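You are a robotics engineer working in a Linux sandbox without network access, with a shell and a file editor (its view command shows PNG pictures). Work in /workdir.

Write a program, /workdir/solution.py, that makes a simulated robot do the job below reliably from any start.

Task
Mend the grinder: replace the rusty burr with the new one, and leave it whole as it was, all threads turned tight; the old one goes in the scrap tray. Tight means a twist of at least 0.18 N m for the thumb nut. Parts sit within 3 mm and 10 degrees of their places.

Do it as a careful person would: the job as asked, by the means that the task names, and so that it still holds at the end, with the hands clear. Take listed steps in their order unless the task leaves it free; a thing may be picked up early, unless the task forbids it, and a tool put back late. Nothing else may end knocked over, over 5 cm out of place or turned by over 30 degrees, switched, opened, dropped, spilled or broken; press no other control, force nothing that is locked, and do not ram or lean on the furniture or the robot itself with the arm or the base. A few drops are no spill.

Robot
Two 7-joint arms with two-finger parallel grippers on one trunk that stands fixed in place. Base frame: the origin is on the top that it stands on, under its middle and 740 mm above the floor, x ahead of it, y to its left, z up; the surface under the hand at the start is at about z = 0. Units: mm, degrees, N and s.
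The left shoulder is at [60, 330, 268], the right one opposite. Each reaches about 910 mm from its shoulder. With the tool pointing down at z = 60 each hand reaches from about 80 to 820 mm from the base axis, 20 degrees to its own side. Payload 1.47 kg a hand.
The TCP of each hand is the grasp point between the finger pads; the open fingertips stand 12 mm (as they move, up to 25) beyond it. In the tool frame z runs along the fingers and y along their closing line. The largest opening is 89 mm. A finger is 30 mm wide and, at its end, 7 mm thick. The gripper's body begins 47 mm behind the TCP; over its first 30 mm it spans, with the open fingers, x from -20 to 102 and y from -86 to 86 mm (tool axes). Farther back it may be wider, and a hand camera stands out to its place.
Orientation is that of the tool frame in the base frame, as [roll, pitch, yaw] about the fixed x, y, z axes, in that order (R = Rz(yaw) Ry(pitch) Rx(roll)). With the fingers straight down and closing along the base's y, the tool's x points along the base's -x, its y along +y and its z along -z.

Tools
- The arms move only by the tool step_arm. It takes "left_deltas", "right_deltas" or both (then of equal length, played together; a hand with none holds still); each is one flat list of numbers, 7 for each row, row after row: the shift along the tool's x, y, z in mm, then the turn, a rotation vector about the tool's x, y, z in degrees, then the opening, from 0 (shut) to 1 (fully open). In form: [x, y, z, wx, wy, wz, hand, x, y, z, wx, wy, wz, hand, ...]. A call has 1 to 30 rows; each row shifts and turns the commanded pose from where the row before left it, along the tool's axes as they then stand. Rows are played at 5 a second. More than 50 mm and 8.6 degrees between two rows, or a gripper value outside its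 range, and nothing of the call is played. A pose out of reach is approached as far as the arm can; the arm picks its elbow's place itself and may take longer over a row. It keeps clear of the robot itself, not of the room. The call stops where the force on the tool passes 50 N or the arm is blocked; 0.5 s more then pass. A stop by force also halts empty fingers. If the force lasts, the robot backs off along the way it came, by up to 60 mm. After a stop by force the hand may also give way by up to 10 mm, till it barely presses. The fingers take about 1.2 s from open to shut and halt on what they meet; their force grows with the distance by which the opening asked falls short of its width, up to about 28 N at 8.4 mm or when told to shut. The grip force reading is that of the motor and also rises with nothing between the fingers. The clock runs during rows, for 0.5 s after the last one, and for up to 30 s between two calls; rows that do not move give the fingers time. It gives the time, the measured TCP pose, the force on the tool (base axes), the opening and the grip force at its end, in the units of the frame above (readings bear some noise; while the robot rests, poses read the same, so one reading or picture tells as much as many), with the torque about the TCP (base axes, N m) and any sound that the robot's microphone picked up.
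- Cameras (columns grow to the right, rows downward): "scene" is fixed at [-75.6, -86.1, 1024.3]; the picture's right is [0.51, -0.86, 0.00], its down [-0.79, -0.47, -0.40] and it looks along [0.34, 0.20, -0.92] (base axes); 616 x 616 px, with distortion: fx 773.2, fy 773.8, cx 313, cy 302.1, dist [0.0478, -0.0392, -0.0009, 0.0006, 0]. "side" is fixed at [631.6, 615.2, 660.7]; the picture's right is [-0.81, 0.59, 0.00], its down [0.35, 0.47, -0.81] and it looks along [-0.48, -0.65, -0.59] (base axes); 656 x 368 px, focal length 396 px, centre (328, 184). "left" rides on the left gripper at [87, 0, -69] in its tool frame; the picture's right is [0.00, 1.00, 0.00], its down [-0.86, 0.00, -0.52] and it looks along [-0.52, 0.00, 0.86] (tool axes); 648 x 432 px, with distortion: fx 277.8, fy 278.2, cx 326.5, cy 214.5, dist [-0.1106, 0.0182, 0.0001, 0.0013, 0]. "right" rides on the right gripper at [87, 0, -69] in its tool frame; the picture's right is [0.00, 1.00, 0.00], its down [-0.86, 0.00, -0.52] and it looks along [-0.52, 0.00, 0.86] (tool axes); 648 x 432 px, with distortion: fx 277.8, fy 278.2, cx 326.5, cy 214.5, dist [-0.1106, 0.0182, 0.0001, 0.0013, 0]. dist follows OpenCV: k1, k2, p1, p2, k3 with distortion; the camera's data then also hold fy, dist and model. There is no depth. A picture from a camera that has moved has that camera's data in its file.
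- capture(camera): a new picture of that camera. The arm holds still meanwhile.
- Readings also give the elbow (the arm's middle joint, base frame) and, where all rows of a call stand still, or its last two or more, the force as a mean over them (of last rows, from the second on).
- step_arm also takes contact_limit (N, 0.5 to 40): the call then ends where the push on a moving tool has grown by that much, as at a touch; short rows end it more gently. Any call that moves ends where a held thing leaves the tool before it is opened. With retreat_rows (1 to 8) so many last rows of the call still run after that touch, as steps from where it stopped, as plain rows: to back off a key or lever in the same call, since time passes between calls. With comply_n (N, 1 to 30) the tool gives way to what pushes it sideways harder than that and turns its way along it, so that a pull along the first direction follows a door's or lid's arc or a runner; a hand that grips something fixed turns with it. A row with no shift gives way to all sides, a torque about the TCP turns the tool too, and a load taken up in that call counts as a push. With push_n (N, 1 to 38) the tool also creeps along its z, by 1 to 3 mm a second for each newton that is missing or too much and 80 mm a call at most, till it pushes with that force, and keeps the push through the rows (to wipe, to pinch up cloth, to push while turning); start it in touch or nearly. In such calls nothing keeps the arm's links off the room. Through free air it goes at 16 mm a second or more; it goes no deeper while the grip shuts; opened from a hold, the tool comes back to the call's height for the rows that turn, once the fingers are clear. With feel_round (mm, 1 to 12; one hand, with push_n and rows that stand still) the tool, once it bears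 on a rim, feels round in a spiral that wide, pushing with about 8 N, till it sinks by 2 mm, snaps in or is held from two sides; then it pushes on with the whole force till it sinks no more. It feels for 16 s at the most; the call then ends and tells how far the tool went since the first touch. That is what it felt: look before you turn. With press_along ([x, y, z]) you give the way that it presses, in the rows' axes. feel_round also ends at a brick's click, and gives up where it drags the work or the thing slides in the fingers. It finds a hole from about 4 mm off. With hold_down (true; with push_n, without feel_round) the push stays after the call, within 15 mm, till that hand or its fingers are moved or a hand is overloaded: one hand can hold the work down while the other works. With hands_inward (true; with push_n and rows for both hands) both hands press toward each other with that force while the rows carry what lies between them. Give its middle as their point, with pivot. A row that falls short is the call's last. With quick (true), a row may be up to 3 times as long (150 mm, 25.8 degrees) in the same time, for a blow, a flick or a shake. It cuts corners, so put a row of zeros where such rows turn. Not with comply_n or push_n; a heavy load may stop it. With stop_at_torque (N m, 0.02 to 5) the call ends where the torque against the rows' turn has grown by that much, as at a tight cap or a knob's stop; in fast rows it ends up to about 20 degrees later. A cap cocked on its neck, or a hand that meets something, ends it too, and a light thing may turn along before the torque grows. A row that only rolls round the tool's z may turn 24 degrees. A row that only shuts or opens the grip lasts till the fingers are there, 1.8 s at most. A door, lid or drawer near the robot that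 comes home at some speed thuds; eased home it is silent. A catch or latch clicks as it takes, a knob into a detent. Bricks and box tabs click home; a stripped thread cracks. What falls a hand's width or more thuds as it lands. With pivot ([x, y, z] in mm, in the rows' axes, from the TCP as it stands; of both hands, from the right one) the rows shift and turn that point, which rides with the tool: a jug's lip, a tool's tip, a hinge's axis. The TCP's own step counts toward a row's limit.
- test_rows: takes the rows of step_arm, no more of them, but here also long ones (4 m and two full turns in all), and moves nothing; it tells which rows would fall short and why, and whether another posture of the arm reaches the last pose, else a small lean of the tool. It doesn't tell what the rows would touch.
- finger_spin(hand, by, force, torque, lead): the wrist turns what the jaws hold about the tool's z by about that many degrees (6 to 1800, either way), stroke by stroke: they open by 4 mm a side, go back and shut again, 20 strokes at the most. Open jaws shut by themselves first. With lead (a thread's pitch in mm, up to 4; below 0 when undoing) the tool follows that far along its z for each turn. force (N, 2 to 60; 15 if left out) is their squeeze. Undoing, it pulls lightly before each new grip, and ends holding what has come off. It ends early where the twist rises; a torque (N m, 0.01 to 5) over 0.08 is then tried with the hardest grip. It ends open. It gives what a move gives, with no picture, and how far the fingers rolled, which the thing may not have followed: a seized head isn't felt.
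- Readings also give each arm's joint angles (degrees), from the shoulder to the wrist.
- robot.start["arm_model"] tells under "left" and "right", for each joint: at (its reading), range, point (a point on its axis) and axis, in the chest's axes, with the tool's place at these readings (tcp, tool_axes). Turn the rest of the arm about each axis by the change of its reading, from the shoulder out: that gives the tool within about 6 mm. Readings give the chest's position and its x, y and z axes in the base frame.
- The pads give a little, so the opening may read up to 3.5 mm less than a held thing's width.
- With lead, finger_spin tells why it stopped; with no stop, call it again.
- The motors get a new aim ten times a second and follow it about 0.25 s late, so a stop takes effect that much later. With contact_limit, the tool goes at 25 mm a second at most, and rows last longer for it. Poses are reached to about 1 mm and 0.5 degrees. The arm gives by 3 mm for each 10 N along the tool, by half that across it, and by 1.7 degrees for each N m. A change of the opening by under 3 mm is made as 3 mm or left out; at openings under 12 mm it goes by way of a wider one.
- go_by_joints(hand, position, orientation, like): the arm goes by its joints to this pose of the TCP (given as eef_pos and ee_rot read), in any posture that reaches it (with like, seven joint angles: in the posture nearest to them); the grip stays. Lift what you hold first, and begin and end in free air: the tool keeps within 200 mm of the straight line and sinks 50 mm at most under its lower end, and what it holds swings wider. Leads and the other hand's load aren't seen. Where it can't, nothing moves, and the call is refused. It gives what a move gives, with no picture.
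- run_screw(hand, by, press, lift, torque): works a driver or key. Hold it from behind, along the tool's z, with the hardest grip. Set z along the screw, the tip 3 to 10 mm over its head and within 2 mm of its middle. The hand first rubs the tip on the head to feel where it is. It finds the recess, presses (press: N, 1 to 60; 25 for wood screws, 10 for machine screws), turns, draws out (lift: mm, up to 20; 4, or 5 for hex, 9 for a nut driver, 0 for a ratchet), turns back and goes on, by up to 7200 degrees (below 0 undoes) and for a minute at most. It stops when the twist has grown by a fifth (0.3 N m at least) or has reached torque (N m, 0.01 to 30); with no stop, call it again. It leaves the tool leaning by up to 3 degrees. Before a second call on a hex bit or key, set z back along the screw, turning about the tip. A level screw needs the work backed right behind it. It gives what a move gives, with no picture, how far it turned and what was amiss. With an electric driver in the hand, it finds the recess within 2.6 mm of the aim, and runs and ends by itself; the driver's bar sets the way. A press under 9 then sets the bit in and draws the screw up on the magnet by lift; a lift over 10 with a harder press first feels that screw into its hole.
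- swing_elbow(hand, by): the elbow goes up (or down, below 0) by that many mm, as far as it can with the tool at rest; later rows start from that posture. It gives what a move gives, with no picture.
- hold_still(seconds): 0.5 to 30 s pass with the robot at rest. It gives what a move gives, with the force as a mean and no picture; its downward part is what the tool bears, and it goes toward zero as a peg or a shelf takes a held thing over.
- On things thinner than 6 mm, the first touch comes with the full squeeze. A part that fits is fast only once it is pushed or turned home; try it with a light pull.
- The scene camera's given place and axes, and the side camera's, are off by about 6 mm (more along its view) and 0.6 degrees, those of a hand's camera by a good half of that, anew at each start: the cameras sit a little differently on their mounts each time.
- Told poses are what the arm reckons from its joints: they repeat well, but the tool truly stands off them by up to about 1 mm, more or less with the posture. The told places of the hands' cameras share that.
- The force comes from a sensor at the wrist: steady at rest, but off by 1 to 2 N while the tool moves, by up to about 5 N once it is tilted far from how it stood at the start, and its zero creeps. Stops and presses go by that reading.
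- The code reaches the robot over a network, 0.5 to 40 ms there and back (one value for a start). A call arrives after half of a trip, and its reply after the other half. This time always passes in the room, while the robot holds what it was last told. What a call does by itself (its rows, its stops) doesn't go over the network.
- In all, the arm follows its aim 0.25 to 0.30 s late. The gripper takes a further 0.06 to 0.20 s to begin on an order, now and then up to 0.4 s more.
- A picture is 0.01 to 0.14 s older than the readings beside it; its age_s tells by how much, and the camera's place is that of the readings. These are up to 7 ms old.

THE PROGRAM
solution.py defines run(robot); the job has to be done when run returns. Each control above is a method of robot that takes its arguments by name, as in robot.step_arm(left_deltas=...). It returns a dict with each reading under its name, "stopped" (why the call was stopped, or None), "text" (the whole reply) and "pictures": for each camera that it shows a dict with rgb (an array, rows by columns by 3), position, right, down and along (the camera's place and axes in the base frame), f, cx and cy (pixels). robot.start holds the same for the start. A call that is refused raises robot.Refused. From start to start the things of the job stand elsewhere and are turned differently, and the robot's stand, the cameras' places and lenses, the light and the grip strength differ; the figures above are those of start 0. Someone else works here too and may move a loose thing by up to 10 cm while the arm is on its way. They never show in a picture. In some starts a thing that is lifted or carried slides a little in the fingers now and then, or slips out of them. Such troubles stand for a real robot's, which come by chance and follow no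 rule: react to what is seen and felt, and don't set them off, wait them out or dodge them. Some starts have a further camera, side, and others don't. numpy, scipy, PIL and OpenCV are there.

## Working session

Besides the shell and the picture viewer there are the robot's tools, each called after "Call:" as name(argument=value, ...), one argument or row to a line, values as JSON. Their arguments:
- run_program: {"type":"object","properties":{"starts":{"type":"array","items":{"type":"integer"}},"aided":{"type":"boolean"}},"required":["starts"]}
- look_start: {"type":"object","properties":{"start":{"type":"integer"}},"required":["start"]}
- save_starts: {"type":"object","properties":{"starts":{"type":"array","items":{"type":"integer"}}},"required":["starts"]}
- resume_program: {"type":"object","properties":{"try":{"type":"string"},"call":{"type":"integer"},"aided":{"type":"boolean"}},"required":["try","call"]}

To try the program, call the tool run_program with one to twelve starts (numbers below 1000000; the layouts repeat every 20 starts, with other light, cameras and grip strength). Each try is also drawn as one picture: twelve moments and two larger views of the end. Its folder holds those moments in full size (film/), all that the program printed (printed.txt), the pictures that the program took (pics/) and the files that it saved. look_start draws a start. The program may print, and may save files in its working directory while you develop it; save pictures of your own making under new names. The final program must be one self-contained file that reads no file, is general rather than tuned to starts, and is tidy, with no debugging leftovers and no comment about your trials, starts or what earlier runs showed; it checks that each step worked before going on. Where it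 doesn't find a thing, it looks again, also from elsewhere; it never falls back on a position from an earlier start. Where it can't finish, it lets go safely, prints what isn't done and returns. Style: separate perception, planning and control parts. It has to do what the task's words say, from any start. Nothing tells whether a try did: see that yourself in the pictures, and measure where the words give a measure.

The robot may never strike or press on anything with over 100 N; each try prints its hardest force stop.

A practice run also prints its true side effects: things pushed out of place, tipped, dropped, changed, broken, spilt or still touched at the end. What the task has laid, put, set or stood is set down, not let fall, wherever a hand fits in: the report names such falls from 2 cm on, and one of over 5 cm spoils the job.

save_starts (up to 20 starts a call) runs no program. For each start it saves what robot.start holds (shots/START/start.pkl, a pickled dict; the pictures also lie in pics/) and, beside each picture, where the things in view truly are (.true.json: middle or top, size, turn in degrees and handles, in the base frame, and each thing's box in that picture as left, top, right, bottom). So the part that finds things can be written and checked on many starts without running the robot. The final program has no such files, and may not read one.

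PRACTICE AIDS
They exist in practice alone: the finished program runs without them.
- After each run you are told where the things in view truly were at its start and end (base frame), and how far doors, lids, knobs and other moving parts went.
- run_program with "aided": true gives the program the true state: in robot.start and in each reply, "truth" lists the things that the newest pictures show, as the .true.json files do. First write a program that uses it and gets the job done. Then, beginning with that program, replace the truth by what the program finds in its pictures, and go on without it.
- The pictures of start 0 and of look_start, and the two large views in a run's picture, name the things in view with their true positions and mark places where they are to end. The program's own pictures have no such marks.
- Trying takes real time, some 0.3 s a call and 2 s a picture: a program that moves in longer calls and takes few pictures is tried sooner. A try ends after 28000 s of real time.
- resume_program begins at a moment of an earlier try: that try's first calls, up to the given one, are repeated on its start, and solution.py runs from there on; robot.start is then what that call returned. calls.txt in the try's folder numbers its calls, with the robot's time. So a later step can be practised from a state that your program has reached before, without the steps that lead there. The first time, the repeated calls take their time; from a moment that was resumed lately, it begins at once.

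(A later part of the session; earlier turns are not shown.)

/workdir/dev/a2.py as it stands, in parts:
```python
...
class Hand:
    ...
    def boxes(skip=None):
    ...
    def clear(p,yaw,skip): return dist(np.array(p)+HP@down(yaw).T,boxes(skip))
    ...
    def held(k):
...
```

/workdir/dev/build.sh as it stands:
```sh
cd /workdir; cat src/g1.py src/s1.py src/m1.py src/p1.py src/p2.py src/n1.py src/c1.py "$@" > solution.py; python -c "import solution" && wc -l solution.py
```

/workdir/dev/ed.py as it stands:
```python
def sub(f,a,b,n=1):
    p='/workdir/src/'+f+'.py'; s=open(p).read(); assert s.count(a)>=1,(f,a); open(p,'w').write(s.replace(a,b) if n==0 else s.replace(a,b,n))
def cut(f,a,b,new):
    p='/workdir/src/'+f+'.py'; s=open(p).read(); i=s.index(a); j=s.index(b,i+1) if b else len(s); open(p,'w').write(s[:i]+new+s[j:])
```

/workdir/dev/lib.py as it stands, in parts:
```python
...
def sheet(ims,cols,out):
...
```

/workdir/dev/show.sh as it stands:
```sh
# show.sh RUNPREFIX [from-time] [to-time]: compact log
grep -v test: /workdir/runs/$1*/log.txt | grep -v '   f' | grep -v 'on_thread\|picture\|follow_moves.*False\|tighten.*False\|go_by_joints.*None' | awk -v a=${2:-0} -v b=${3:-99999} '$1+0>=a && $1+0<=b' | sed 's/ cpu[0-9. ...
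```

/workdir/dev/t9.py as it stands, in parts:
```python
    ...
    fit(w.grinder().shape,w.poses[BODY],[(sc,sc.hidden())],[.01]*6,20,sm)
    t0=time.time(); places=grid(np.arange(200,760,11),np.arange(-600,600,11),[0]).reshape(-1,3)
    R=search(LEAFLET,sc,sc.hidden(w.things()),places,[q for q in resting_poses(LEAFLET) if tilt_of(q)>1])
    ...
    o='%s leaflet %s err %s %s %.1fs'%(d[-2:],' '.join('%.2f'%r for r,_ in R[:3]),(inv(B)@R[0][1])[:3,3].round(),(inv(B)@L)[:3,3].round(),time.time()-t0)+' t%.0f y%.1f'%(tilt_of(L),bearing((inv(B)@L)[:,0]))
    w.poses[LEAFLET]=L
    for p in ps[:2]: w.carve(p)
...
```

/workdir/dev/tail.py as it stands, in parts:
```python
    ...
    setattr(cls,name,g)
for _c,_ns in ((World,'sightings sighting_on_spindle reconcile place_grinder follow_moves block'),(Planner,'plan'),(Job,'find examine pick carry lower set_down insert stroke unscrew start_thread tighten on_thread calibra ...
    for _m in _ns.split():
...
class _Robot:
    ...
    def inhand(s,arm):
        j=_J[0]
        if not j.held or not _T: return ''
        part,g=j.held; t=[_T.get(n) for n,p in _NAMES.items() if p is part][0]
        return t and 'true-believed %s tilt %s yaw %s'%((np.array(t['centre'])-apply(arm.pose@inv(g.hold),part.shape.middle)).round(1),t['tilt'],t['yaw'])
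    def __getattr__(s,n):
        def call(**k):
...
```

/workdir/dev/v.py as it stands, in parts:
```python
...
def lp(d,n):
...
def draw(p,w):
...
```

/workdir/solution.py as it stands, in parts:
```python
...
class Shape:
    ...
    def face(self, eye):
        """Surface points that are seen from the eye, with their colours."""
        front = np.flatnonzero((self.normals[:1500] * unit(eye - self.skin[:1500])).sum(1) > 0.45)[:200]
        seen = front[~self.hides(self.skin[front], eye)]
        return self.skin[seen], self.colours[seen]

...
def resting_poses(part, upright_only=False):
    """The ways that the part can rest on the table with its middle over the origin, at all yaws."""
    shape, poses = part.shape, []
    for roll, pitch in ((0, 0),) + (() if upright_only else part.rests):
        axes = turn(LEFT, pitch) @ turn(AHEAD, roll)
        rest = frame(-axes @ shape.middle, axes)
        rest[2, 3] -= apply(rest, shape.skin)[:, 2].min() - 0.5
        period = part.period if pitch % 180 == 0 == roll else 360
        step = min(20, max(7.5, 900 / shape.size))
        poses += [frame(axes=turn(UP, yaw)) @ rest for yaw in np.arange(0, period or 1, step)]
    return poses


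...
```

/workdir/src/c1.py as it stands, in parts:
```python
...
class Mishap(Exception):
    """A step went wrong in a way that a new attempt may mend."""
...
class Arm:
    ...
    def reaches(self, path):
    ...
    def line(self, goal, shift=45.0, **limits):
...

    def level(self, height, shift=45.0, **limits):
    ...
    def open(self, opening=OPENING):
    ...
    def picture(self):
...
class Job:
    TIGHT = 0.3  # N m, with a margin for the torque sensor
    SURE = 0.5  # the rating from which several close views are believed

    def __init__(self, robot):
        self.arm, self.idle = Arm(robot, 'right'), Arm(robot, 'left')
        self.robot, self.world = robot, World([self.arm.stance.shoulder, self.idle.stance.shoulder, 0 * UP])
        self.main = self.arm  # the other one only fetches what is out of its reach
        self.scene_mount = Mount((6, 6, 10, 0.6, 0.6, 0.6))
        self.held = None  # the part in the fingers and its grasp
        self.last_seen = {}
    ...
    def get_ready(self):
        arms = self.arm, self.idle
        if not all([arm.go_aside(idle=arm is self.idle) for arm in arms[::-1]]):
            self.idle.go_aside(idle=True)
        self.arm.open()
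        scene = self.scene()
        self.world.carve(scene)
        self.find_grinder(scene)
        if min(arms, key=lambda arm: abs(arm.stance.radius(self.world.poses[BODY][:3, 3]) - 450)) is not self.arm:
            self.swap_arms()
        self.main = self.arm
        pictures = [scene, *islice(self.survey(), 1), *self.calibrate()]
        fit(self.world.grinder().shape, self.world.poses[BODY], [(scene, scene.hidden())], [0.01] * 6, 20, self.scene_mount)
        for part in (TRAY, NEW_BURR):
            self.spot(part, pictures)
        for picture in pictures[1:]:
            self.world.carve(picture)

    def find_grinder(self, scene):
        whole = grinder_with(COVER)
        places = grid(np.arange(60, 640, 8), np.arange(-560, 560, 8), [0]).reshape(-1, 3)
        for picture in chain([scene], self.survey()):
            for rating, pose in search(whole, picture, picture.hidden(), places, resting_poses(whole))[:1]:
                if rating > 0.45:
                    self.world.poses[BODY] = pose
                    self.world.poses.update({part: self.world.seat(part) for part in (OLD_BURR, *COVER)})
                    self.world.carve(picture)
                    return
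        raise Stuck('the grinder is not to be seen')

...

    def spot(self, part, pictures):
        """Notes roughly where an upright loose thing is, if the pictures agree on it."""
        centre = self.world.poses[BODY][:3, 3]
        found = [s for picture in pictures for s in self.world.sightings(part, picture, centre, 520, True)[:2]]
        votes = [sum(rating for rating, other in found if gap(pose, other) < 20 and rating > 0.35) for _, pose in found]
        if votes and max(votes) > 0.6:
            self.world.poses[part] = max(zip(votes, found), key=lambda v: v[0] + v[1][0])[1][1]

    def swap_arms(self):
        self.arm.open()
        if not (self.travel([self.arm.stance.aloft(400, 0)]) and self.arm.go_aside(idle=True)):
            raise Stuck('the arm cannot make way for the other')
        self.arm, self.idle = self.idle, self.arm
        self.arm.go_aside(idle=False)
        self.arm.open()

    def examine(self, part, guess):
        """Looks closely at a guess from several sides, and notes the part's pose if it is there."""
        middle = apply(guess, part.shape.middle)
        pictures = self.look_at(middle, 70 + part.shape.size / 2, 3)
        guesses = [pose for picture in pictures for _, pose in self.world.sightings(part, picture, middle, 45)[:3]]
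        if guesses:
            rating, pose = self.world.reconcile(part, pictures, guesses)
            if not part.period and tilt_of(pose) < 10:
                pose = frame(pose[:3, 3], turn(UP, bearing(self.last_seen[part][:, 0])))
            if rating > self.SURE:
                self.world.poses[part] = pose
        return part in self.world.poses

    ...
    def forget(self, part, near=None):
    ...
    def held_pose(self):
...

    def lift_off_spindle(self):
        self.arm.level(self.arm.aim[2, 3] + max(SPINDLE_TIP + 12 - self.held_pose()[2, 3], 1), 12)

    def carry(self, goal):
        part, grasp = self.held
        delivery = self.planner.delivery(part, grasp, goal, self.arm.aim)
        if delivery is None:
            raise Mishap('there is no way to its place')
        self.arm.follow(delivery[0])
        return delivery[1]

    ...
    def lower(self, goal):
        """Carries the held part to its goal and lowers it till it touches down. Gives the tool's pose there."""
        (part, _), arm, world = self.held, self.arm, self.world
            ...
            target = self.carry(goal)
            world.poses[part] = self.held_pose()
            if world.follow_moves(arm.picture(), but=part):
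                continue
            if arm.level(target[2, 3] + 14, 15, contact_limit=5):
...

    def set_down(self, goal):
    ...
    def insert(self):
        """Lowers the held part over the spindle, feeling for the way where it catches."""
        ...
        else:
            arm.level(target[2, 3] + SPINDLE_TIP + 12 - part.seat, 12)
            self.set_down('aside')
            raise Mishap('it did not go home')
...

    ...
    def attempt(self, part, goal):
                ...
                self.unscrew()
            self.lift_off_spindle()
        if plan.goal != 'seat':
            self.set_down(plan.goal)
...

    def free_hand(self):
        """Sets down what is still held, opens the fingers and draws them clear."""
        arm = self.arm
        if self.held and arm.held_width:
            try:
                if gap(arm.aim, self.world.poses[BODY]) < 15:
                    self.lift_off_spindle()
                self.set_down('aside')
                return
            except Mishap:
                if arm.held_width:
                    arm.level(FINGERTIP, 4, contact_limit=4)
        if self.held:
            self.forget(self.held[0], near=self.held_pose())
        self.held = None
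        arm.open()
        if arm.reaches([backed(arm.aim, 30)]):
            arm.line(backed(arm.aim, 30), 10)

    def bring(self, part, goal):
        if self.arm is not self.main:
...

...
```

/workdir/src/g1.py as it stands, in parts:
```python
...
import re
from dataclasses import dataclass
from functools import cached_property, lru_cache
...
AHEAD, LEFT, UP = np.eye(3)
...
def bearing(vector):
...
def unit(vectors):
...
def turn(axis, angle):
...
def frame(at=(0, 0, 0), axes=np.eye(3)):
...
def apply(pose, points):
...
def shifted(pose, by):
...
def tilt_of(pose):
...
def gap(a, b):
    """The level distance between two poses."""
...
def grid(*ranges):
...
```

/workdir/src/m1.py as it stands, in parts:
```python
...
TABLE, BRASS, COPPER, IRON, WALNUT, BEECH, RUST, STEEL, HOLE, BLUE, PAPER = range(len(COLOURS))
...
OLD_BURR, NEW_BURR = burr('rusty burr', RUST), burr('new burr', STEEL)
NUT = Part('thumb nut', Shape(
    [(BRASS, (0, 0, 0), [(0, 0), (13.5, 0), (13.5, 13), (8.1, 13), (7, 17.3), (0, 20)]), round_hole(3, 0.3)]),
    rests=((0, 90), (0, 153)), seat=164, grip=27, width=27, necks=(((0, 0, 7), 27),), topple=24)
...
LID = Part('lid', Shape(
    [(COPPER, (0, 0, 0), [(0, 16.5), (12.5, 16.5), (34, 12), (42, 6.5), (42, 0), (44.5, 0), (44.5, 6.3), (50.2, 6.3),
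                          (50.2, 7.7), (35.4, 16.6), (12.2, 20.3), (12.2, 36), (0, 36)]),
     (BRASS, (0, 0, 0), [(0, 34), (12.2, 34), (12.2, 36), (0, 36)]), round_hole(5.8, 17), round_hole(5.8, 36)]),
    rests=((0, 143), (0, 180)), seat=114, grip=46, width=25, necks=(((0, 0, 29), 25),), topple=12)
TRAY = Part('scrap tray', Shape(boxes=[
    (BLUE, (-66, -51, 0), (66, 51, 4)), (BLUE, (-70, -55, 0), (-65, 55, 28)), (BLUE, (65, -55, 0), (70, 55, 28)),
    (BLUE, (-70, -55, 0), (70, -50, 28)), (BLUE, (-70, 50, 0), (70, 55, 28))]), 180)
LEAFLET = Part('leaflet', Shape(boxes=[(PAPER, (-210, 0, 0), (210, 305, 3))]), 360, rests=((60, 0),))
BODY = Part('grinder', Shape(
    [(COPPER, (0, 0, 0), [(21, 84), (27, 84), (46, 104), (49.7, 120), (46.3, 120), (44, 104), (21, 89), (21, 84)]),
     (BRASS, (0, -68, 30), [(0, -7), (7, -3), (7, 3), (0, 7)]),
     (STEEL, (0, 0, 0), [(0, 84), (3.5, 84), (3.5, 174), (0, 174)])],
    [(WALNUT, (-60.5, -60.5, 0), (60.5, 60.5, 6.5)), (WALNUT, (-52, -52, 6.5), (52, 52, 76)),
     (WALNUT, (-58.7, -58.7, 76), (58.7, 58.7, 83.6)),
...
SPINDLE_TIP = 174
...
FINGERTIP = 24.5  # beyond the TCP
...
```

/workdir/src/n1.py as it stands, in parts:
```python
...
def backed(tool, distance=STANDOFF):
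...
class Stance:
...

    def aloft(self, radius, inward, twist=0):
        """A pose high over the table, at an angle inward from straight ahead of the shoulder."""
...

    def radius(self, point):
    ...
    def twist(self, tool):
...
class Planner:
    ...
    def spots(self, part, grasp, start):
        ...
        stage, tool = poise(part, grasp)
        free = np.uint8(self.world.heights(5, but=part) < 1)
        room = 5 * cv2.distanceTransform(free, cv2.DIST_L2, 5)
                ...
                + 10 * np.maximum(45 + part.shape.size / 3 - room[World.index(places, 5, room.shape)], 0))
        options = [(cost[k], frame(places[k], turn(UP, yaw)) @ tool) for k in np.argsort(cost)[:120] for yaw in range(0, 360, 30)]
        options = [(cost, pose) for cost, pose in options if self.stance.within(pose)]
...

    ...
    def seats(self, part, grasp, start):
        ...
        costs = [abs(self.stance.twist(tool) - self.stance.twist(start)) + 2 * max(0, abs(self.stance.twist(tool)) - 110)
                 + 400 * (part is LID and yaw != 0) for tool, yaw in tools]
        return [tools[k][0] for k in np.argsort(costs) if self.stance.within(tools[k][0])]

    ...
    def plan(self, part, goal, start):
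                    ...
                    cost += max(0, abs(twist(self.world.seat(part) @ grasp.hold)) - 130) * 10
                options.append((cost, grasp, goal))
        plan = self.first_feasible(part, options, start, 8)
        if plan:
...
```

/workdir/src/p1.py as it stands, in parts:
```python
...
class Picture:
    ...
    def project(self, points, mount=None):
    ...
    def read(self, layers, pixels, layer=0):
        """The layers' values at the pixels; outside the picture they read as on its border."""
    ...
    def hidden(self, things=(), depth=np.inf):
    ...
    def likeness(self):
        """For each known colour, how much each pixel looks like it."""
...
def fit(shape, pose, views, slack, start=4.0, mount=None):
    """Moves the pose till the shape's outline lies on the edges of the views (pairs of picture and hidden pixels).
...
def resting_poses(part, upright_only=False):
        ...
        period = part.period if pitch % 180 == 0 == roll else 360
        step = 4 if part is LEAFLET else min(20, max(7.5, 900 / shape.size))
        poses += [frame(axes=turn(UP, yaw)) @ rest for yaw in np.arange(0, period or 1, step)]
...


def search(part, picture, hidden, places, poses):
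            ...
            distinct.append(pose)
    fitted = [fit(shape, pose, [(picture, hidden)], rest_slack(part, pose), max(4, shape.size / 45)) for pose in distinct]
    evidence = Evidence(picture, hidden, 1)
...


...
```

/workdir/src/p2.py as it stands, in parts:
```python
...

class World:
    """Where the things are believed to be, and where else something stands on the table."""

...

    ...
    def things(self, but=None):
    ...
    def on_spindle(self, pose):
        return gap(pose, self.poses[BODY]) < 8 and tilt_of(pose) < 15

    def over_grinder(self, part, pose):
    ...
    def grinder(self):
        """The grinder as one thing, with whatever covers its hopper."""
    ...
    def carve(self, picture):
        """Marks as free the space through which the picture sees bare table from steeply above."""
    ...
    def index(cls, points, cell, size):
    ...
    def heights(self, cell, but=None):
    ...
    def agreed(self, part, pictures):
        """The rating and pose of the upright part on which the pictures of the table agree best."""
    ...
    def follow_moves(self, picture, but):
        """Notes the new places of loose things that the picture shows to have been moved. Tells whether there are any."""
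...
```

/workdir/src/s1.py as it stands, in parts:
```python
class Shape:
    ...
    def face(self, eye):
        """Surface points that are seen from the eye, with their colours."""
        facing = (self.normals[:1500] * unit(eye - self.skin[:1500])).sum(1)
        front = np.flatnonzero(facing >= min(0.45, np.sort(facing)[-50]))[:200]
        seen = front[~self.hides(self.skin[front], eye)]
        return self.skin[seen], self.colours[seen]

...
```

View /tmp/v.png

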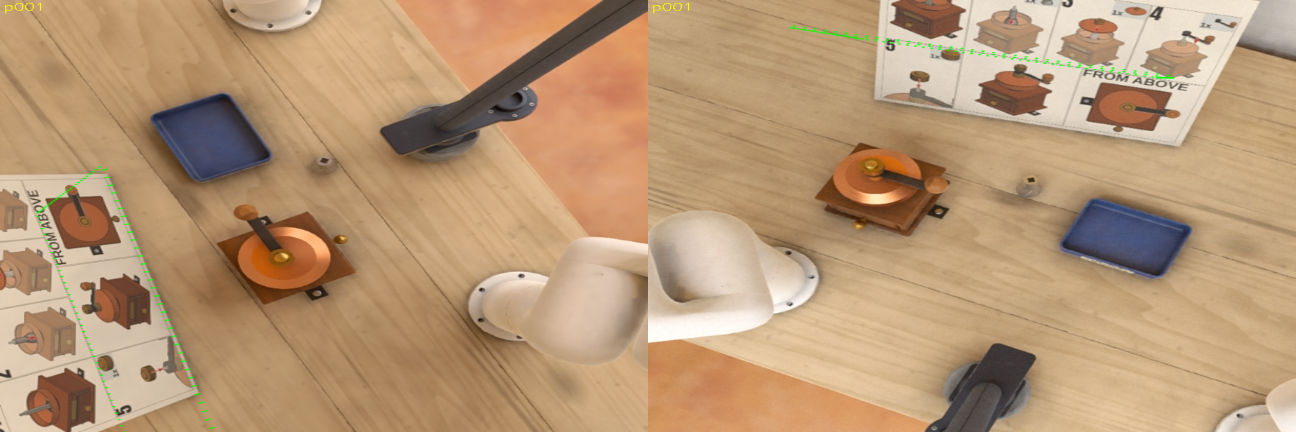

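```bash
cd /workdir && python - <<'EOF'
exec(open('/workdir/dev/ed.py').read())
sub('p1','step = 4 if part is LEAFLET else min(20, max(7.5, 900 / shape.size))','step = min(20, max(7.5, 900 / shape.size))')
sub('p1',', max(4, shape.size / 45)) for pose',') for pose')
sub('s1','''        facing = (self.normals[:1500] * unit(eye - self.skin[:1500])).sum(1)
        front = np.flatnonzero(facing >= min(0.45, np.sort(facing)[-50]))[:200]
''','''        front = np.flatnonzero((self.normals[:1500] * unit(eye - self.skin[:1500])).sum(1) > 0.45)[:200]
''')
sub('p2','class World:','''def find_leaflet(views):
    """The pose of the leaning leaflet that has paper within its rim and bare table round its foot; or None."""
    width, height, _ = LEAFLET.shape.middle
    spots = grid(np.linspace(-1, 1, 8) * (width - 14), [14, 0.4 * height, 0.8 * height, 1.5 * height], [0]).reshape(-1, 3)
    below = spots[spots[:, 1] == 14] * (1, -1, 1)
    beside = grid([-width - 14, width + 14], np.linspace(14, height, 6), [0]).reshape(-1, 3)
    points, signs = np.vstack([spots, below, beside]), np.r_[np.ones(len(spots)), -np.ones(len(below) + len(beside))]
    papers = [cv2.blur(picture.likeness[PAPER] - picture.likeness[TABLE], (5, 5)) * ~hidden for picture, hidden in views]
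    places, best = grid(np.arange(200, 700, 14), np.arange(-500, 500, 14), [0]).reshape(-1, 3), (0, None)
    for yaw in range(-150, -29, 4):
        pose = frame(axes=turn(UP, yaw) @ turn(AHEAD, LEAFLET.rests[0][0]))
        placed = np.float32(apply(pose, points) + places[:, None])
        ratings = sum(picture.read(paper, picture.project(placed)) @ signs for (picture, _), paper in zip(views, papers))
        best = max(best, (ratings.max() / len(points), shifted(pose, places[ratings.argmax()])), key=lambda s: s[0])
    print(best[0])
    return fit(LEAFLET.shape, best[1], views, (10, 10, 0.05, 0.5, 0.5, 3), 10) if best[0] > 0.4 else None


class World:''')
s=open('dev/t9.py').read()
i=s.index("    t0=time.time(); places"); j=s.index("    w.poses[LEAFLET]=L")
s=s[:i]+'''    t0=time.time(); L=find_leaflet([(p,p.hidden(w.things())) for p in ps])
    t=p7.r['truth']['grinder leaflet']; B=frame((*t['centre'][:2],0),turn(UP,t['yaw']))
    o='%s leaflet err %s %.1fs'%(d[-2:],(inv(B)@L)[:3,3].round(),time.time()-t0)+' t%.0f y%.1f'%(tilt_of(L),bearing((inv(B)@L)[:,0]))
'''+s[j:]
open('dev/t9.py','w').write(s)
EOF
export OMP_NUM_THREADS=1 OPENBLAS_NUM_THREADS=1; python dev/t9.py 025 026_start2[2-4] > /tmp/a.txt & python dev/t9.py 026_start2[5-9]; wait; cat /tmp/a.txt
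```

```text
2.3163758573422317
25 leaflet err [193. -94.   0.] 1.4s t60 y0.7 | 0.77 e4 7s | 0.58 e2 11s false 0.44 [449. 303.]
1.964294072240591
26 leaflet err [-84. -96.   0.] 1.5s t60 y0.1 | 0.77 e4 7s | 0.80 e2 11s false 0.36 [-167.    2.]
2.405259209201456
27 leaflet err [ 58. -96.  -0.] 1.5s t60 y-13.3 | 0.69 e3 8s | 0.64 e1 12s false 0.33 [330. 572.]
2.0403877053624737
28 leaflet err [  16. -103.    0.] 1.6s t60 y-36.7 | 0.56 e5 7s | 0.56 e0 11s false 0.37 [281. 562.]
2.0014042389005997
29 leaflet err [  95. -104.   -0.] 1.5s t60 y46.4 | 0.55 e3 8s | 0.38 e501 12s false 0.38 [331. 631.]
2.0524032489898114
20 leaflet err [ 31. -93.  -0.] 1.5s t60 y-11.0 | 0.67 e5 9s | 0.73 e2 12s false 0.31 [   7. -270.]
2.2160699858974953
21 leaflet err [193. -98.  -1.] 1.6s t61 y-1.1 | 0.68 e4 7s | 0.70 e2 12s false 0.48 [453. 197.]
2.1124156322509338
22 leaflet err [200. -96.  -1.] 1.6s t61 y-0.2 | 0.76 e6 7s | 0.64 e2 13s false 0.49 [537. 374.]
1.9321215510225067
23 leaflet err [ 57. -96.   0.] 1.5s t60 y-12.3 | 0.59 e6 8s | 0.68 e1 11s false 0.36 [539. 315.]
1.9486283800797537
24 leaflet err [191. -93.   0.] 1.6s t60 y0.6 | 0.76 e5 7s | 0.76 e1 13s false 0.39 [512. 197.]
```

```bash
cd /workdir && cat > /tmp/x.py <<'EOF'
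import sys; sys.path.insert(0,'/workdir/dev')
from v import *
d='runs/026_start25'; p7,w7=lp(d,7); ps=[lp(d,n)[0] for n in range(1,7)]
for p in ps[1:]: p.mount=p7.mount
L=find_leaflet([(p,p.hidden()) for p in ps]); print(L.round(2),p7.r['truth']['grinder leaflet'])
w7.poses={LEAFLET:L}
ims=[]
for p in ps[:4]:
    v=p.likeness[PAPER]-p.likeness[TABLE]; p.rgb=np.uint8(np.dstack([127+120*v]*3)); ims.append(draw(p,w7))
sheet(ims,2,'/tmp/v.png')
EOF
python /tmp/x.py
```

```text
2.1142667286756196
[[-1.0000e-01  5.0000e-01 -8.6000e-01  3.8305e+02]
 [-9.9000e-01 -5.0000e-02  9.0000e-02 -3.2010e+01]
 [-0.0000e+00  8.6000e-01  5.0000e-01  3.2000e-01]
 [ 0.0000e+00  0.0000e+00  0.0000e+00  1.0000e+00]] {'name': 'grinder leaflet', 'centre': [498.0, 150.0, 133.0], 'size': [420.0, 193.0, 265.0], 'yaw': -96.0, 'tilt': 0, 'foot_top_z': [0.0, 265.0]}
```

View /tmp/v.png

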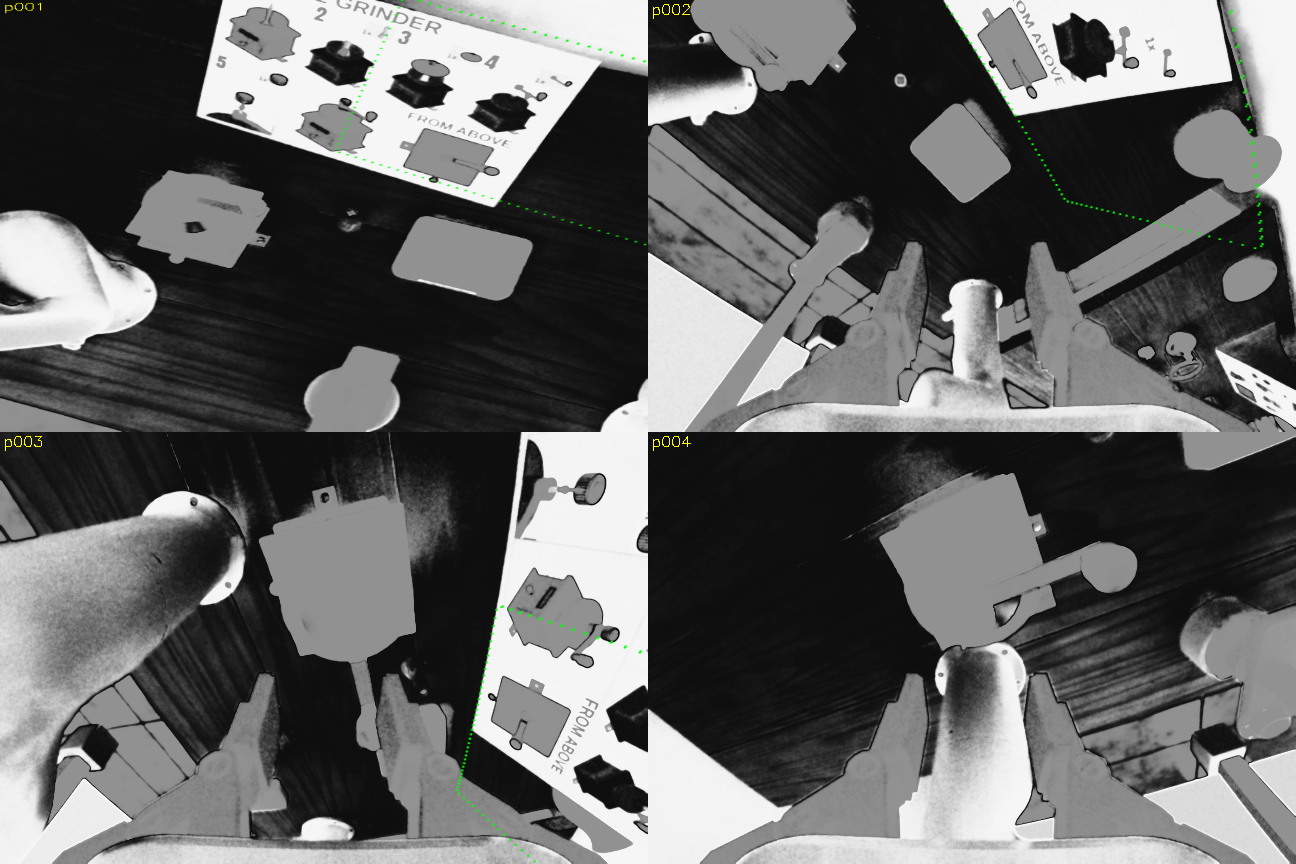

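```bash
cd /workdir && python - <<'EOF'
exec(open('/workdir/dev/ed.py').read())
cut('p2','    width, height, _ = LEAFLET','    points, signs','''    half, length, _ = LEAFLET.shape.boxes[0][2]
    spots = grid(np.linspace(14 - half, half - 14, 8), [14, 0.2 * length, 0.4 * length, 0.75 * length], [0]).reshape(-1, 3)
    below = spots[spots[:, 1] == 14] * (1, -1, 1)
    beside = grid([-half - 14, half + 14], np.linspace(14, length / 2, 6), [0]).reshape(-1, 3)
''')
sub('p2',"    print(best[0])\n","    print(round(best[0],2),end=' ')\n")
EOF
export OMP_NUM_THREADS=1 OPENBLAS_NUM_THREADS=1; python dev/t9.py 025 026_start2[2-4] > /tmp/a.txt & python dev/t9.py 026_start2[5-9]; wait; cat /tmp/a.txt
```

```text
2.62 25 leaflet err [  0. -95.  -0.] 1.4s t60 y-0.2 | 0.77 e4 7s | 0.58 e2 10s false 0.30 [ 100. -156.]
2.37 26 leaflet err [ -1. -96.   0.] 1.5s t60 y-0.1 | 0.77 e4 7s | 0.80 e2 11s false 0.36 [-167.    2.]
2.58 27 leaflet err [  3. -94.   0.] 1.4s t60 y0.6 | 0.69 e3 7s | 0.64 e1 12s false 0.33 [330. 572.]
2.86 28 leaflet err [ -1. -92.  -0.] 1.6s t60 y-0.7 | 0.65 e5 8s | 0.57 e0 12s false 0.37 [281. 562.]
2.41 29 leaflet err [  4. -95.   0.] 1.6s t60 y0.1 | 0.55 e3 8s | 0.64 e2 11s false 0.38 [331. 631.]
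2.74 20 leaflet err [  0. -95.   0.] 1.4s t60 y-0.3 | 0.67 e5 8s | 0.73 e2 11s false 0.31 [   7. -270.]
2.49 21 leaflet err [ -2. -94.  -0.] 1.4s t60 y-1.2 | 0.68 e4 7s | 0.70 e2 11s false 0.38 [229. 608.]
2.2 22 leaflet err [  1. -95.  -1.] 1.5s t61 y-0.3 | 0.76 e6 7s | 0.64 e2 13s false 0.42 [529. 685.]
2.17 23 leaflet err [ -0. -94.   0.] 1.6s t60 y-0.7 | 0.59 e6 8s | 0.68 e1 11s false 0.34 [   5. -270.]
2.38 24 leaflet err [ -1. -94.  -0.] 1.6s t60 y0.1 | 0.76 e5 7s | 0.76 e1 13s false 0.28 [ 126. -308.]
```

```bash
cd /workdir && python - <<'EOF'
exec(open('/workdir/dev/ed.py').read())
sub('p2',"    print(round(best[0],2),end=' ')\n","")
sub('p2',"if best[0] > 0.4 else None","if best[0] > 1.2 else None")
cut('c1','        for part in (TRAY, NEW_BURR):\n            self.spot','    def find_grinder','''        leaflet = find_leaflet([(picture, picture.hidden(world.things())) for picture in pictures])
        if leaflet is not None:
            world.poses[LEAFLET] = leaflet
        for part in (TRAY, NEW_BURR):
            rating, pose = world.agreed(part, pictures)
            if rating > self.SURE:
                world.poses[part] = pose
        for picture in pictures[1:]:
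            world.carve(picture)

''')
sub('c1','''        arms = self.arm, self.idle
''','''        world, arms = self.world, (self.arm, self.idle)
''')
sub('c1',"        self.world.carve(scene)\n","        world.carve(scene)\n")
sub('c1',"arm.stance.radius(self.world.poses[BODY][:3, 3]) - 450","arm.stance.radius(world.poses[BODY][:3, 3]) - 450")
sub('c1',"fit(self.world.grinder().shape, self.world.poses[BODY], [(scene","fit(world.grinder().shape, world.poses[BODY], [(scene")
cut('c1','    def spot(','    def swap_arms','')
sub('c1',"SURE = 0.5  # the rating from which several close views are believed","SURE = 0.46  # the rating from which several views are believed")
sub('c1',"bearing(self.last_seen[part][:, 0])","bearing(self.last_seen[part][:, 0])")
# nut twist
sub('n1','''    def aloft(''','''    def strain(self, tool):
        """How far the wrist is from the twist round which it has the most room: its camera away from the other arm."""
        return abs(self.twist(tool) - 60 * self.side)

    def aloft(''')
sub('n1','''                 + 400 * (part is LID and yaw != 0) for tool, yaw in tools]
''','''                 + 400 * (part is LID and yaw != 0) + 5 * (part is NUT) * self.stance.strain(tool) for tool, yaw in tools]
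''')
sub('n1','''                options.append((cost, grasp, goal))
''','''                if part is NUT and self.world.on_spindle(pose):
                    cost += self.stance.strain(pose @ grasp.hold)
                options.append((cost, grasp, goal))
''')
# spots
cut('n1','        free = np.uint8(','        options = [(cost[k]','''        heights, grinder = self.world.heights(5, but=part), self.world.poses[BODY][:3, 3]
        room, headroom = (5 * cv2.distanceTransform(np.uint8(heights < level), cv2.DIST_L2, 5) for level in (1, 100))
        places = self.world.places(grinder, 480, 20)
        cells = World.index(places, 5, room.shape)
        wants = [abs(self.stance.radius(places * (1, side, 1)) - 440) - 130 for side in (1, -1)]  # within reach of both arms
        wants += [160 - places[:, 0], 100 - headroom[cells], 2 * (45 + part.shape.size / 3 - room[cells])]
        if not self.world.over_grinder(part, self.world.poses[part]) and tilt_of(self.world.poses[part]) < 10:
            wants.append(80 - norm((places - self.world.poses[part][:3, 3])[:, :2], axis=1))
        cost = norm(places - grinder, axis=1) + norm((places - start[:3, 3])[:, :2], axis=1) / 4 + 5 * np.maximum(wants, 0).sum(0)
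''')
sub('c1','''            world.poses[part] = self.held_pose()
            if world.follow_moves(arm.picture(), but=part):
''','''            if world.follow_moves(arm.picture(), held=(part, self.held_pose())):
''')
EOF
grep -n "follow_moves" src/*.py
```

```text
src/c1.py:285:            world.follow_moves(picture, but=part)
src/c1.py:327:            if world.follow_moves(arm.picture(), held=(part, self.held_pose())):
src/c1.py:346:        world.follow_moves(picture, but=part)
src/c1.py:540:            self.world.follow_moves(picture, but=None)
src/p2.py:169:    def follow_moves(self, picture, but):
```

```bash
cd /workdir && python - <<'EOF'
exec(open('/workdir/dev/ed.py').read())
sub('c1','''            if world.follow_moves(arm.picture(), held=(part, self.held_pose())):
''','''            world.poses[part] = self.held_pose()
            if world.follow_moves(arm.picture(), but=part):
''')
cut('c1','    def free_hand(','    def bring(','''    def free_hand(self):
        """Sets down what is still held, opens the fingers and draws them clear."""
        arm = self.arm
        if arm.held_width and not self.world.on_spindle(self.held_pose()):
            with suppress(Mishap):
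                self.set_down('aside')
                return
        if arm.held_width:
            with suppress(Mishap):
                arm.level(FINGERTIP, 4, contact_limit=4)
        if self.held:
            self.forget(self.held[0], near=self.held_pose())
        self.held = None
        arm.open()
        if arm.reaches([backed(arm.aim, 30)]):
            arm.line(backed(arm.aim, 30), 10)

''')
sub('p2',"return gap(pose, self.poses[BODY]) < 8 and tilt_of(pose) < 15","return gap(pose, self.poses[BODY]) < 8 and tilt_of(pose) < 15 and pose[2, 3] < SPINDLE_TIP + 5")
sub('g1',"from dataclasses","from contextlib import suppress\nfrom dataclasses")
cut('c1','    def lift_off_spindle(','    def carry(','''    def lift_off_spindle(self):
        rise = SPINDLE_TIP + 12 - self.held_pose()[2, 3]
        if rise > 0 and not self.arm.level(self.arm.aim[2, 3] + rise, 8, contact_limit=20):
            raise Mishap('it catches on the spindle')

''')
sub('c1',"            arm.level(target[2, 3] + SPINDLE_TIP + 12 - part.seat, 12)\n","            self.lift_off_spindle()\n")
s=open('dev/tail.py').read()
s=s.replace("t['tilt'],t['yaw'])\n    def __getattr__","t['tilt'],t['yaw'])+(' crank %s %s'%(_T['grinder crank']['centre'],_T['grinder crank']['yaw']) if part is NUT else '')\n    def __getattr__")
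s=s.replace("reconcile ","reconcile agreed ")
open('dev/tail.py','w').write(s)
EOF
bash dev/build.sh dev/tail.py; sed -i 's/grep -v test: /grep -v "test:\\| 520 " /' dev/show.sh
```

```text
1675 solution.py
```

Call:
run_program(
  starts=[24,25,28,29,30,31,32,33,34,35],
  aided=true,
)

```text
start 24: the program ran to its end; ended at 458 s after 350 calls; force stops 0; side effects: none; picture: runs/027_start24/film.png
truly, at the start (base frame, mm): new burr middle [387.0, 89.0, 28.0], turned -70.0 degrees; hopper lid middle [220.0, 170.0, 132.0], turned -90.0 degrees; grinder crank middle [220.0, 129.0, 170.0], turned -90.0 degrees; thumb nut middle [220.0, 170.0, 174.0], turned -90.0 degrees; scrap tray top [270.0, -140.0, 4.0], turned -90.0 degrees; grounds drawer middle [205.0, 170.0, 24.0], slid to 0.0 (shut 0.0, open 60.0); grinder leaflet middle [570.0, 44.0, 133.0], turned -93.0 degrees
truly, at the end (base frame, mm): new burr middle [220.0, 169.0, 94.0], turned -90.0 degrees; hopper lid middle [221.0, 170.0, 132.0], turned -90.0 degrees; grinder crank middle [218.0, 130.0, 170.0], turned -93.0 degrees; thumb nut middle [220.0, 170.0, 174.0], turned -70.0 degrees; rusty burr middle [269.0, -139.0, 32.0], turned -120.0 degrees; scrap tray top [270.0, -140.0, 4.0], turned -90.0 degrees; scrap tray middle [270.0, -140.0, 14.0], turned -90.0 degrees; grinder leaflet middle [570.0, 44.0, 133.0], turned -93.0 degrees; grounds drawer middle [205.0, 170.0, 24.0], slid to 0.0 (shut 0.0, open 60.0)
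truly, parts that move: grounds drawer slides from 0 (shut) to 60 (open) mm: 0 at the start, 0 to 0 on the way, 0 at the end
Done: the new burr is in, the thumb nut is tight and the rusty burr is in the scrap tray.
t 458 real 554 cpu 37 pics 21 tests 93

start 25: the program ran to its end; ended at 649 s after 552 calls; force stops 0; side effects: none; picture: runs/027_start25/film.png
truly, at the start (base frame, mm): new burr middle [289.0, 107.0, 28.0], turned 135.0 degrees; hopper lid middle [220.0, 270.0, 132.0], turned -90.0 degrees; grinder crank middle [220.0, 229.0, 170.0], turned -90.0 degrees; thumb nut middle [220.0, 270.0, 174.0], turned -90.0 degrees; scrap tray top [270.0, -40.0, 4.0], turned -90.0 degrees; grinder leaflet middle [498.0, 150.0, 133.0], turned -96.0 degrees; scrap tray middle [270.0, -40.0, 14.0], turned -90.0 degrees; grounds drawer middle [205.0, 270.0, 24.0], slid to 0.0 (shut 0.0, open 60.0)
truly, at the end (base frame, mm): new burr middle [220.0, 270.0, 94.0], turned -90.0 degrees; hopper lid middle [220.0, 270.0, 132.0], turned -90.0 degrees; grinder crank middle [218.0, 230.0, 170.0], turned -93.0 degrees; thumb nut middle [220.0, 270.0, 174.0], turned 110.0 degrees; rusty burr middle [273.0, -22.0, 17.0], turned 175.0 degrees; scrap tray top [270.0, -40.0, 4.0], turned -90.0 degrees; scrap tray middle [270.0, -40.0, 14.0], turned -90.0 degrees; grinder leaflet middle [498.0, 150.0, 133.0], turned -96.0 degrees; grounds drawer middle [205.0, 270.0, 24.0], slid to 0.0 (shut 0.0, open 60.0)
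truly, parts that move: grounds drawer slides from 0 (shut) to 60 (open) mm: 0 at the start, 0 to 0 on the way, 0 at the end
thumb nut: it slipped from the fingers
rusty burr: it slipped from the fingers
new burr: it is not where it was
new burr: it slipped from the fingers
new burr: it did not stay where it was set down
Done: the new burr is in, the thumb nut is tight and the rusty burr is in the scrap tray.
t 649 real 761 cpu 55 pics 44 tests 168

start 28: the program ran to its end; ended at 433 s after 338 calls; force stops 0; side effects: none; picture: runs/027_start28/film.png
truly, at the start (base frame, mm): new burr middle [328.0, 22.0, 28.0], turned -88.0 degrees; hopper lid middle [220.0, 70.0, 132.0], turned -90.0 degrees; grinder crank middle [220.0, 29.0, 170.0], turned -90.0 degrees; thumb nut middle [220.0, 70.0, 174.0], turned -90.0 degrees; scrap tray top [270.0, -240.0, 4.0], turned -90.0 degrees; grinder leaflet middle [482.0, 28.0, 133.0], turned -93.0 degrees; scrap tray middle [270.0, -240.0, 14.0], turned -90.0 degrees; grounds drawer middle [205.0, 70.0, 24.0], slid to 0.0 (shut 0.0, open 60.0)
truly, at the end (base frame, mm): new burr middle [220.0, 70.0, 94.0], turned -90.0 degrees; hopper lid middle [220.0, 70.0, 132.0], turned -90.0 degrees; grinder crank middle [218.0, 30.0, 170.0], turned -93.0 degrees; thumb nut middle [220.0, 70.0, 174.0], turned -74.0 degrees; rusty burr middle [271.0, -235.0, 32.0], turned -119.0 degrees; scrap tray top [270.0, -240.0, 4.0], turned -90.0 degrees; scrap tray middle [270.0, -240.0, 14.0], turned -90.0 degrees; grinder leaflet middle [482.0, 28.0, 133.0], turned -93.0 degrees; grounds drawer middle [205.0, 70.0, 24.0], slid to 0.0 (shut 0.0, open 60.0)
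truly, parts that move: grounds drawer slides from 0 (shut) to 60 (open) mm: 0 at the start, 0 to 0 on the way, 0 at the end
Done: the new burr is in, the thumb nut is tight and the rusty burr is in the scrap tray.
t 433 real 546 cpu 35 pics 21 tests 93

start 29: the program ran to its end; ended at 663 s after 521 calls; force stops 0; side effects: none; picture: runs/027_start29/film.png
truly, at the start (base frame, mm): new burr middle [382.0, 133.0, 28.0], turned 164.0 degrees; hopper lid middle [270.0, 120.0, 132.0], turned -90.0 degrees; grinder crank middle [270.0, 79.0, 170.0], turned -90.0 degrees; thumb nut middle [270.0, 120.0, 174.0], turned -90.0 degrees; scrap tray top [314.0, -73.0, 4.0], turned -26.0 degrees; grinder leaflet middle [569.0, 146.0, 133.0], turned -77.0 degrees; grounds drawer middle [255.0, 120.0, 24.0], slid to 0.0 (shut 0.0, open 60.0)
truly, at the end (base frame, mm): new burr middle [270.0, 120.0, 94.0], turned -180.0 degrees; hopper lid middle [270.0, 120.0, 132.0], turned -90.0 degrees; grinder crank middle [268.0, 80.0, 170.0], turned -93.0 degrees; thumb nut middle [270.0, 120.0, 174.0], turned 141.0 degrees; rusty burr middle [313.0, -69.0, 32.0], turned -115.0 degrees; scrap tray top [315.0, -74.0, 4.0], turned -26.0 degrees; scrap tray middle [315.0, -74.0, 14.0], turned -26.0 degrees; grounds drawer middle [255.0, 120.0, 24.0], slid to 0.0 (shut 0.0, open 60.0); grinder leaflet middle [569.0, 146.0, 133.0], turned -77.0 degrees
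truly, parts that move: grounds drawer slides from 0 (shut) to 60 (open) mm: 0 at the start, 0 to 0 on the way, 0 at the end
thumb nut: it slipped from the fingers
thumb nut: it is not where it was
thumb nut: it slipped from the fingers
thumb nut: it slipped from the fingers
thumb nut: it is not where it was
thumb nut: it slipped from the fingers
Done: the new burr is in, the thumb nut is tight and the rusty burr is in the scrap tray.
t 663 real 754 cpu 61 pics 58 tests 147

start 30: the program ran to its end; ended at 424 s after 338 calls; force stops 0; side effects: none; picture: runs/027_start30/film.png
truly, at the start (base frame, mm): new burr middle [240.0, 38.0, 28.0], turned -77.0 degrees; hopper lid middle [270.0, 170.0, 132.0], turned -90.0 degrees; grinder crank middle [270.0, 129.0, 170.0], turned -90.0 degrees; thumb nut middle [270.0, 170.0, 174.0], turned -90.0 degrees; scrap tray top [320.0, -140.0, 4.0], turned -90.0 degrees; grinder leaflet middle [522.0, 264.0, 133.0], turned -107.0 degrees; grounds drawer middle [255.0, 170.0, 24.0], slid to 0.0 (shut 0.0, open 60.0)
truly, at the end (base frame, mm): new burr middle [270.0, 170.0, 94.0], turned -89.0 degrees; hopper lid middle [270.0, 170.0, 132.0], turned -90.0 degrees; grinder crank middle [268.0, 130.0, 170.0], turned -93.0 degrees; thumb nut middle [270.0, 170.0, 174.0], turned 13.0 degrees; rusty burr middle [319.0, -133.0, 32.0], turned -120.0 degrees; scrap tray top [320.0, -140.0, 4.0], turned -90.0 degrees; scrap tray middle [320.0, -140.0, 14.0], turned -90.0 degrees; grounds drawer middle [255.0, 170.0, 24.0], slid to 0.0 (shut 0.0, open 60.0)
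truly, parts that move: grounds drawer slides from 0 (shut) to 60 (open) mm: 0 at the start, 0 to 0 on the way, 0 at the end
Done: the new burr is in, the thumb nut is tight and the rusty burr is in the scrap tray.
t 424 real 529 cpu 34 pics 21 tests 93

start 31: the program ran to its end; ended at 564 s after 553 calls; force stops 0; side effects: none; picture: runs/027_start31/film.png
truly, at the start (base frame, mm): new burr middle [182.0, 9.0, 28.0], turned 47.0 degrees; hopper lid middle [220.0, 170.0, 132.0], turned -90.0 degrees; grinder crank middle [220.0, 129.0, 170.0], turned -90.0 degrees; thumb nut middle [220.0, 170.0, 174.0], turned -90.0 degrees; scrap tray top [270.0, -140.0, 4.0], turned -90.0 degrees; grinder leaflet middle [489.0, 184.0, 133.0], turned -91.0 degrees; scrap tray middle [270.0, -140.0, 14.0], turned -90.0 degrees; grounds drawer middle [205.0, 170.0, 24.0], slid to 0.0 (shut 0.0, open 60.0)
truly, at the end (base frame, mm): new burr middle [220.0, 170.0, 94.0], turned 90.0 degrees; hopper lid middle [220.0, 170.0, 132.0], turned -90.0 degrees; grinder crank middle [218.0, 130.0, 170.0], turned -93.0 degrees; thumb nut middle [220.0, 170.0, 174.0], turned 19.0 degrees; rusty burr middle [273.0, -141.0, 32.0], turned -120.0 degrees; scrap tray top [270.0, -140.0, 4.0], turned -90.0 degrees; scrap tray middle [270.0, -140.0, 14.0], turned -90.0 degrees; grounds drawer middle [205.0, 170.0, 24.0], slid to 0.0 (shut 0.0, open 60.0)
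truly, parts that move: grounds drawer slides from 0 (shut) to 60 (open) mm: 0 at the start, 0 to 0 on the way, 0 at the end
rusty burr: it slipped from the fingers
lid: it is not where it was
Done: the new burr is in, the thumb nut is tight and the rusty burr is in the scrap tray.
t 564 real 706 cpu 48 pics 38 tests 251

start 32: the program ran to its end; ended at 481 s after 367 calls; force stops 0; side effects: none; picture: runs/027_start32/film.png
truly, at the start (base frame, mm): new burr middle [131.0, 136.0, 28.0], turned 47.0 degrees; hopper lid middle [270.0, 70.0, 132.0], turned -90.0 degrees; grinder crank middle [270.0, 29.0, 170.0], turned -90.0 degrees; thumb nut middle [270.0, 70.0, 174.0], turned -90.0 degrees; scrap tray top [320.0, -240.0, 4.0], turned -90.0 degrees; grinder leaflet middle [601.0, 120.0, 133.0], turned -102.0 degrees; grounds drawer middle [255.0, 70.0, 24.0], slid to 0.0 (shut 0.0, open 60.0); scrap tray middle [320.0, -240.0, 14.0], turned -90.0 degrees
truly, at the end (base frame, mm): new burr middle [270.0, 70.0, 94.0], turned 0.0 degrees; hopper lid middle [270.0, 69.0, 132.0], turned -90.0 degrees; grinder crank middle [268.0, 30.0, 170.0], turned -93.0 degrees; thumb nut middle [270.0, 70.0, 174.0], turned -170.0 degrees; rusty burr middle [318.0, -235.0, 32.0], turned -119.0 degrees; scrap tray top [320.0, -240.0, 4.0], turned -90.0 degrees; scrap tray middle [320.0, -240.0, 14.0], turned -90.0 degrees; grounds drawer middle [255.0, 70.0, 24.0], slid to 0.0 (shut 0.0, open 60.0)
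truly, parts that move: grounds drawer slides from 0 (shut) to 60 (open) mm: 0 at the start, 0 to 0 on the way, 0 at the end
lid: it is not where it was
Done: the new burr is in, the thumb nut is tight and the rusty burr is in the scrap tray.
t 481 real 613 cpu 41 pics 27 tests 101

start 33: the program ran to its end; ended at 883 s after 5475 calls; force stops 0; side effects: none; picture: runs/027_start33/film.png
truly, at the start (base frame, mm): new burr middle [335.0, 76.0, 28.0], turned -46.0 degrees; hopper lid middle [220.0, 70.0, 132.0], turned -90.0 degrees; grinder crank middle [220.0, 29.0, 170.0], turned -90.0 degrees; thumb nut middle [220.0, 70.0, 174.0], turned -90.0 degrees; scrap tray top [270.0, -240.0, 4.0], turned -90.0 degrees; grinder leaflet middle [521.0, 17.0, 133.0], turned -78.0 degrees; grounds drawer middle [205.0, 70.0, 24.0], slid to 0.0 (shut 0.0, open 60.0)
truly, at the end (base frame, mm): new burr middle [335.0, 76.0, 28.0], turned -46.0 degrees; hopper lid middle [220.0, 70.0, 132.0], turned -90.0 degrees; grinder crank middle [361.0, 149.0, 20.0], turned -90.0 degrees; thumb nut middle [337.0, -47.0, 10.0], turned -169.0 degrees; scrap tray top [270.0, -240.0, 4.0], turned -90.0 degrees
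truly, parts that move: grounds drawer slides from 0 (shut) to 60 (open) mm: 0 at the start, 0 to 0 on the way, 0 at the end
thumb nut: it slipped from the fingers
crank: it did not stay where it was set down
crank: the arm was stopped (out of reach)
crank: the arm was stopped (out of reach)
crank: the arm was stopped (out of reach)
crank: the arm was stopped (out of reach)
crank: the arm was stopped (out of reach)
crank: it is not to be seen
crank: it is not to be seen
crank: the arm was stopped (out of reach)
crank: the arm was stopped (out of reach)
crank: it is not to be seen
crank: the arm was stopped (out of reach)
crank: the arm was stopped (out of reach)
crank: the arm was stopped (out of reach)
Stopped: the crank cannot be brought to its place. Not done: take the crank off; take the lid off; put the rusty burr in the scrap tray; fit the new burr; fit the lid; fit the crank; fit the thumb nut.
t 883 real 3273 cpu 334 pics 78 tests 5212

start 34: the program ran to its end; ended at 468 s after 353 calls; force stops 0; side effects: none; picture: runs/027_start34/film.png
truly, at the start (base frame, mm): new burr middle [228.0, -32.0, 28.0], turned -147.0 degrees; hopper lid middle [270.0, 120.0, 132.0], turned -90.0 degrees; grinder crank middle [270.0, 79.0, 170.0], turned -90.0 degrees; thumb nut middle [270.0, 120.0, 174.0], turned -90.0 degrees; scrap tray top [320.0, -190.0, 4.0], turned -90.0 degrees; grinder leaflet middle [529.0, 166.0, 133.0], turned -78.0 degrees; scrap tray middle [320.0, -190.0, 14.0], turned -90.0 degrees
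truly, at the end (base frame, mm): new burr middle [270.0, 119.0, 94.0], turned 180.0 degrees; hopper lid middle [271.0, 120.0, 132.0], turned -90.0 degrees; grinder crank middle [268.0, 80.0, 170.0], turned -93.0 degrees; thumb nut middle [270.0, 120.0, 174.0], turned -168.0 degrees; rusty burr middle [323.0, -183.0, 32.0], turned -121.0 degrees; scrap tray top [320.0, -190.0, 4.0], turned -90.0 degrees; scrap tray middle [320.0, -190.0, 14.0], turned -90.0 degrees; grounds drawer middle [255.0, 120.0, 24.0], slid to 0.0 (shut 0.0, open 60.0)
truly, parts that move: grounds drawer slides from 0 (shut) to 60 (open) mm: 0 at the start, 0 to 0 on the way, 0 at the end
Done: the new burr is in, the thumb nut is tight and the rusty burr is in the scrap tray.
t 468 real 587 cpu 36 pics 22 tests 95

start 35: the program ran to its end; ended at 450 s after 350 calls; force stops 0; side effects: none; picture: runs/027_start35/film.png
truly, at the start (base frame, mm): new burr middle [152.0, -15.0, 28.0], turned -64.0 degrees; hopper lid middle [270.0, 120.0, 132.0], turned -90.0 degrees; grinder crank middle [270.0, 79.0, 170.0], turned -90.0 degrees; thumb nut middle [270.0, 120.0, 174.0], turned -90.0 degrees; scrap tray top [320.0, -190.0, 4.0], turned -90.0 degrees; grinder leaflet middle [576.0, 102.0, 133.0], turned -108.0 degrees; grounds drawer middle [255.0, 120.0, 24.0], slid to 0.0 (shut 0.0, open 60.0)
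truly, at the end (base frame, mm): new burr middle [270.0, 120.0, 94.0], turned -90.0 degrees; hopper lid middle [270.0, 120.0, 132.0], turned -90.0 degrees; grinder crank middle [268.0, 80.0, 170.0], turned -93.0 degrees; thumb nut middle [270.0, 120.0, 174.0], turned 176.0 degrees; rusty burr middle [319.0, -183.0, 32.0], turned -120.0 degrees; scrap tray top [320.0, -190.0, 4.0], turned -90.0 degrees; scrap tray middle [320.0, -190.0, 14.0], turned -90.0 degrees; grounds drawer middle [255.0, 120.0, 24.0], slid to 0.0 (shut 0.0, open 60.0)
truly, parts that move: grounds drawer slides from 0 (shut) to 60 (open) mm: 0 at the start, 0 to 0 on the way, 0 at the end
Done: the new burr is in, the thumb nut is tight and the rusty burr is in the scrap tray.
t 450 real 548 cpu 35 pics 21 tests 93
```

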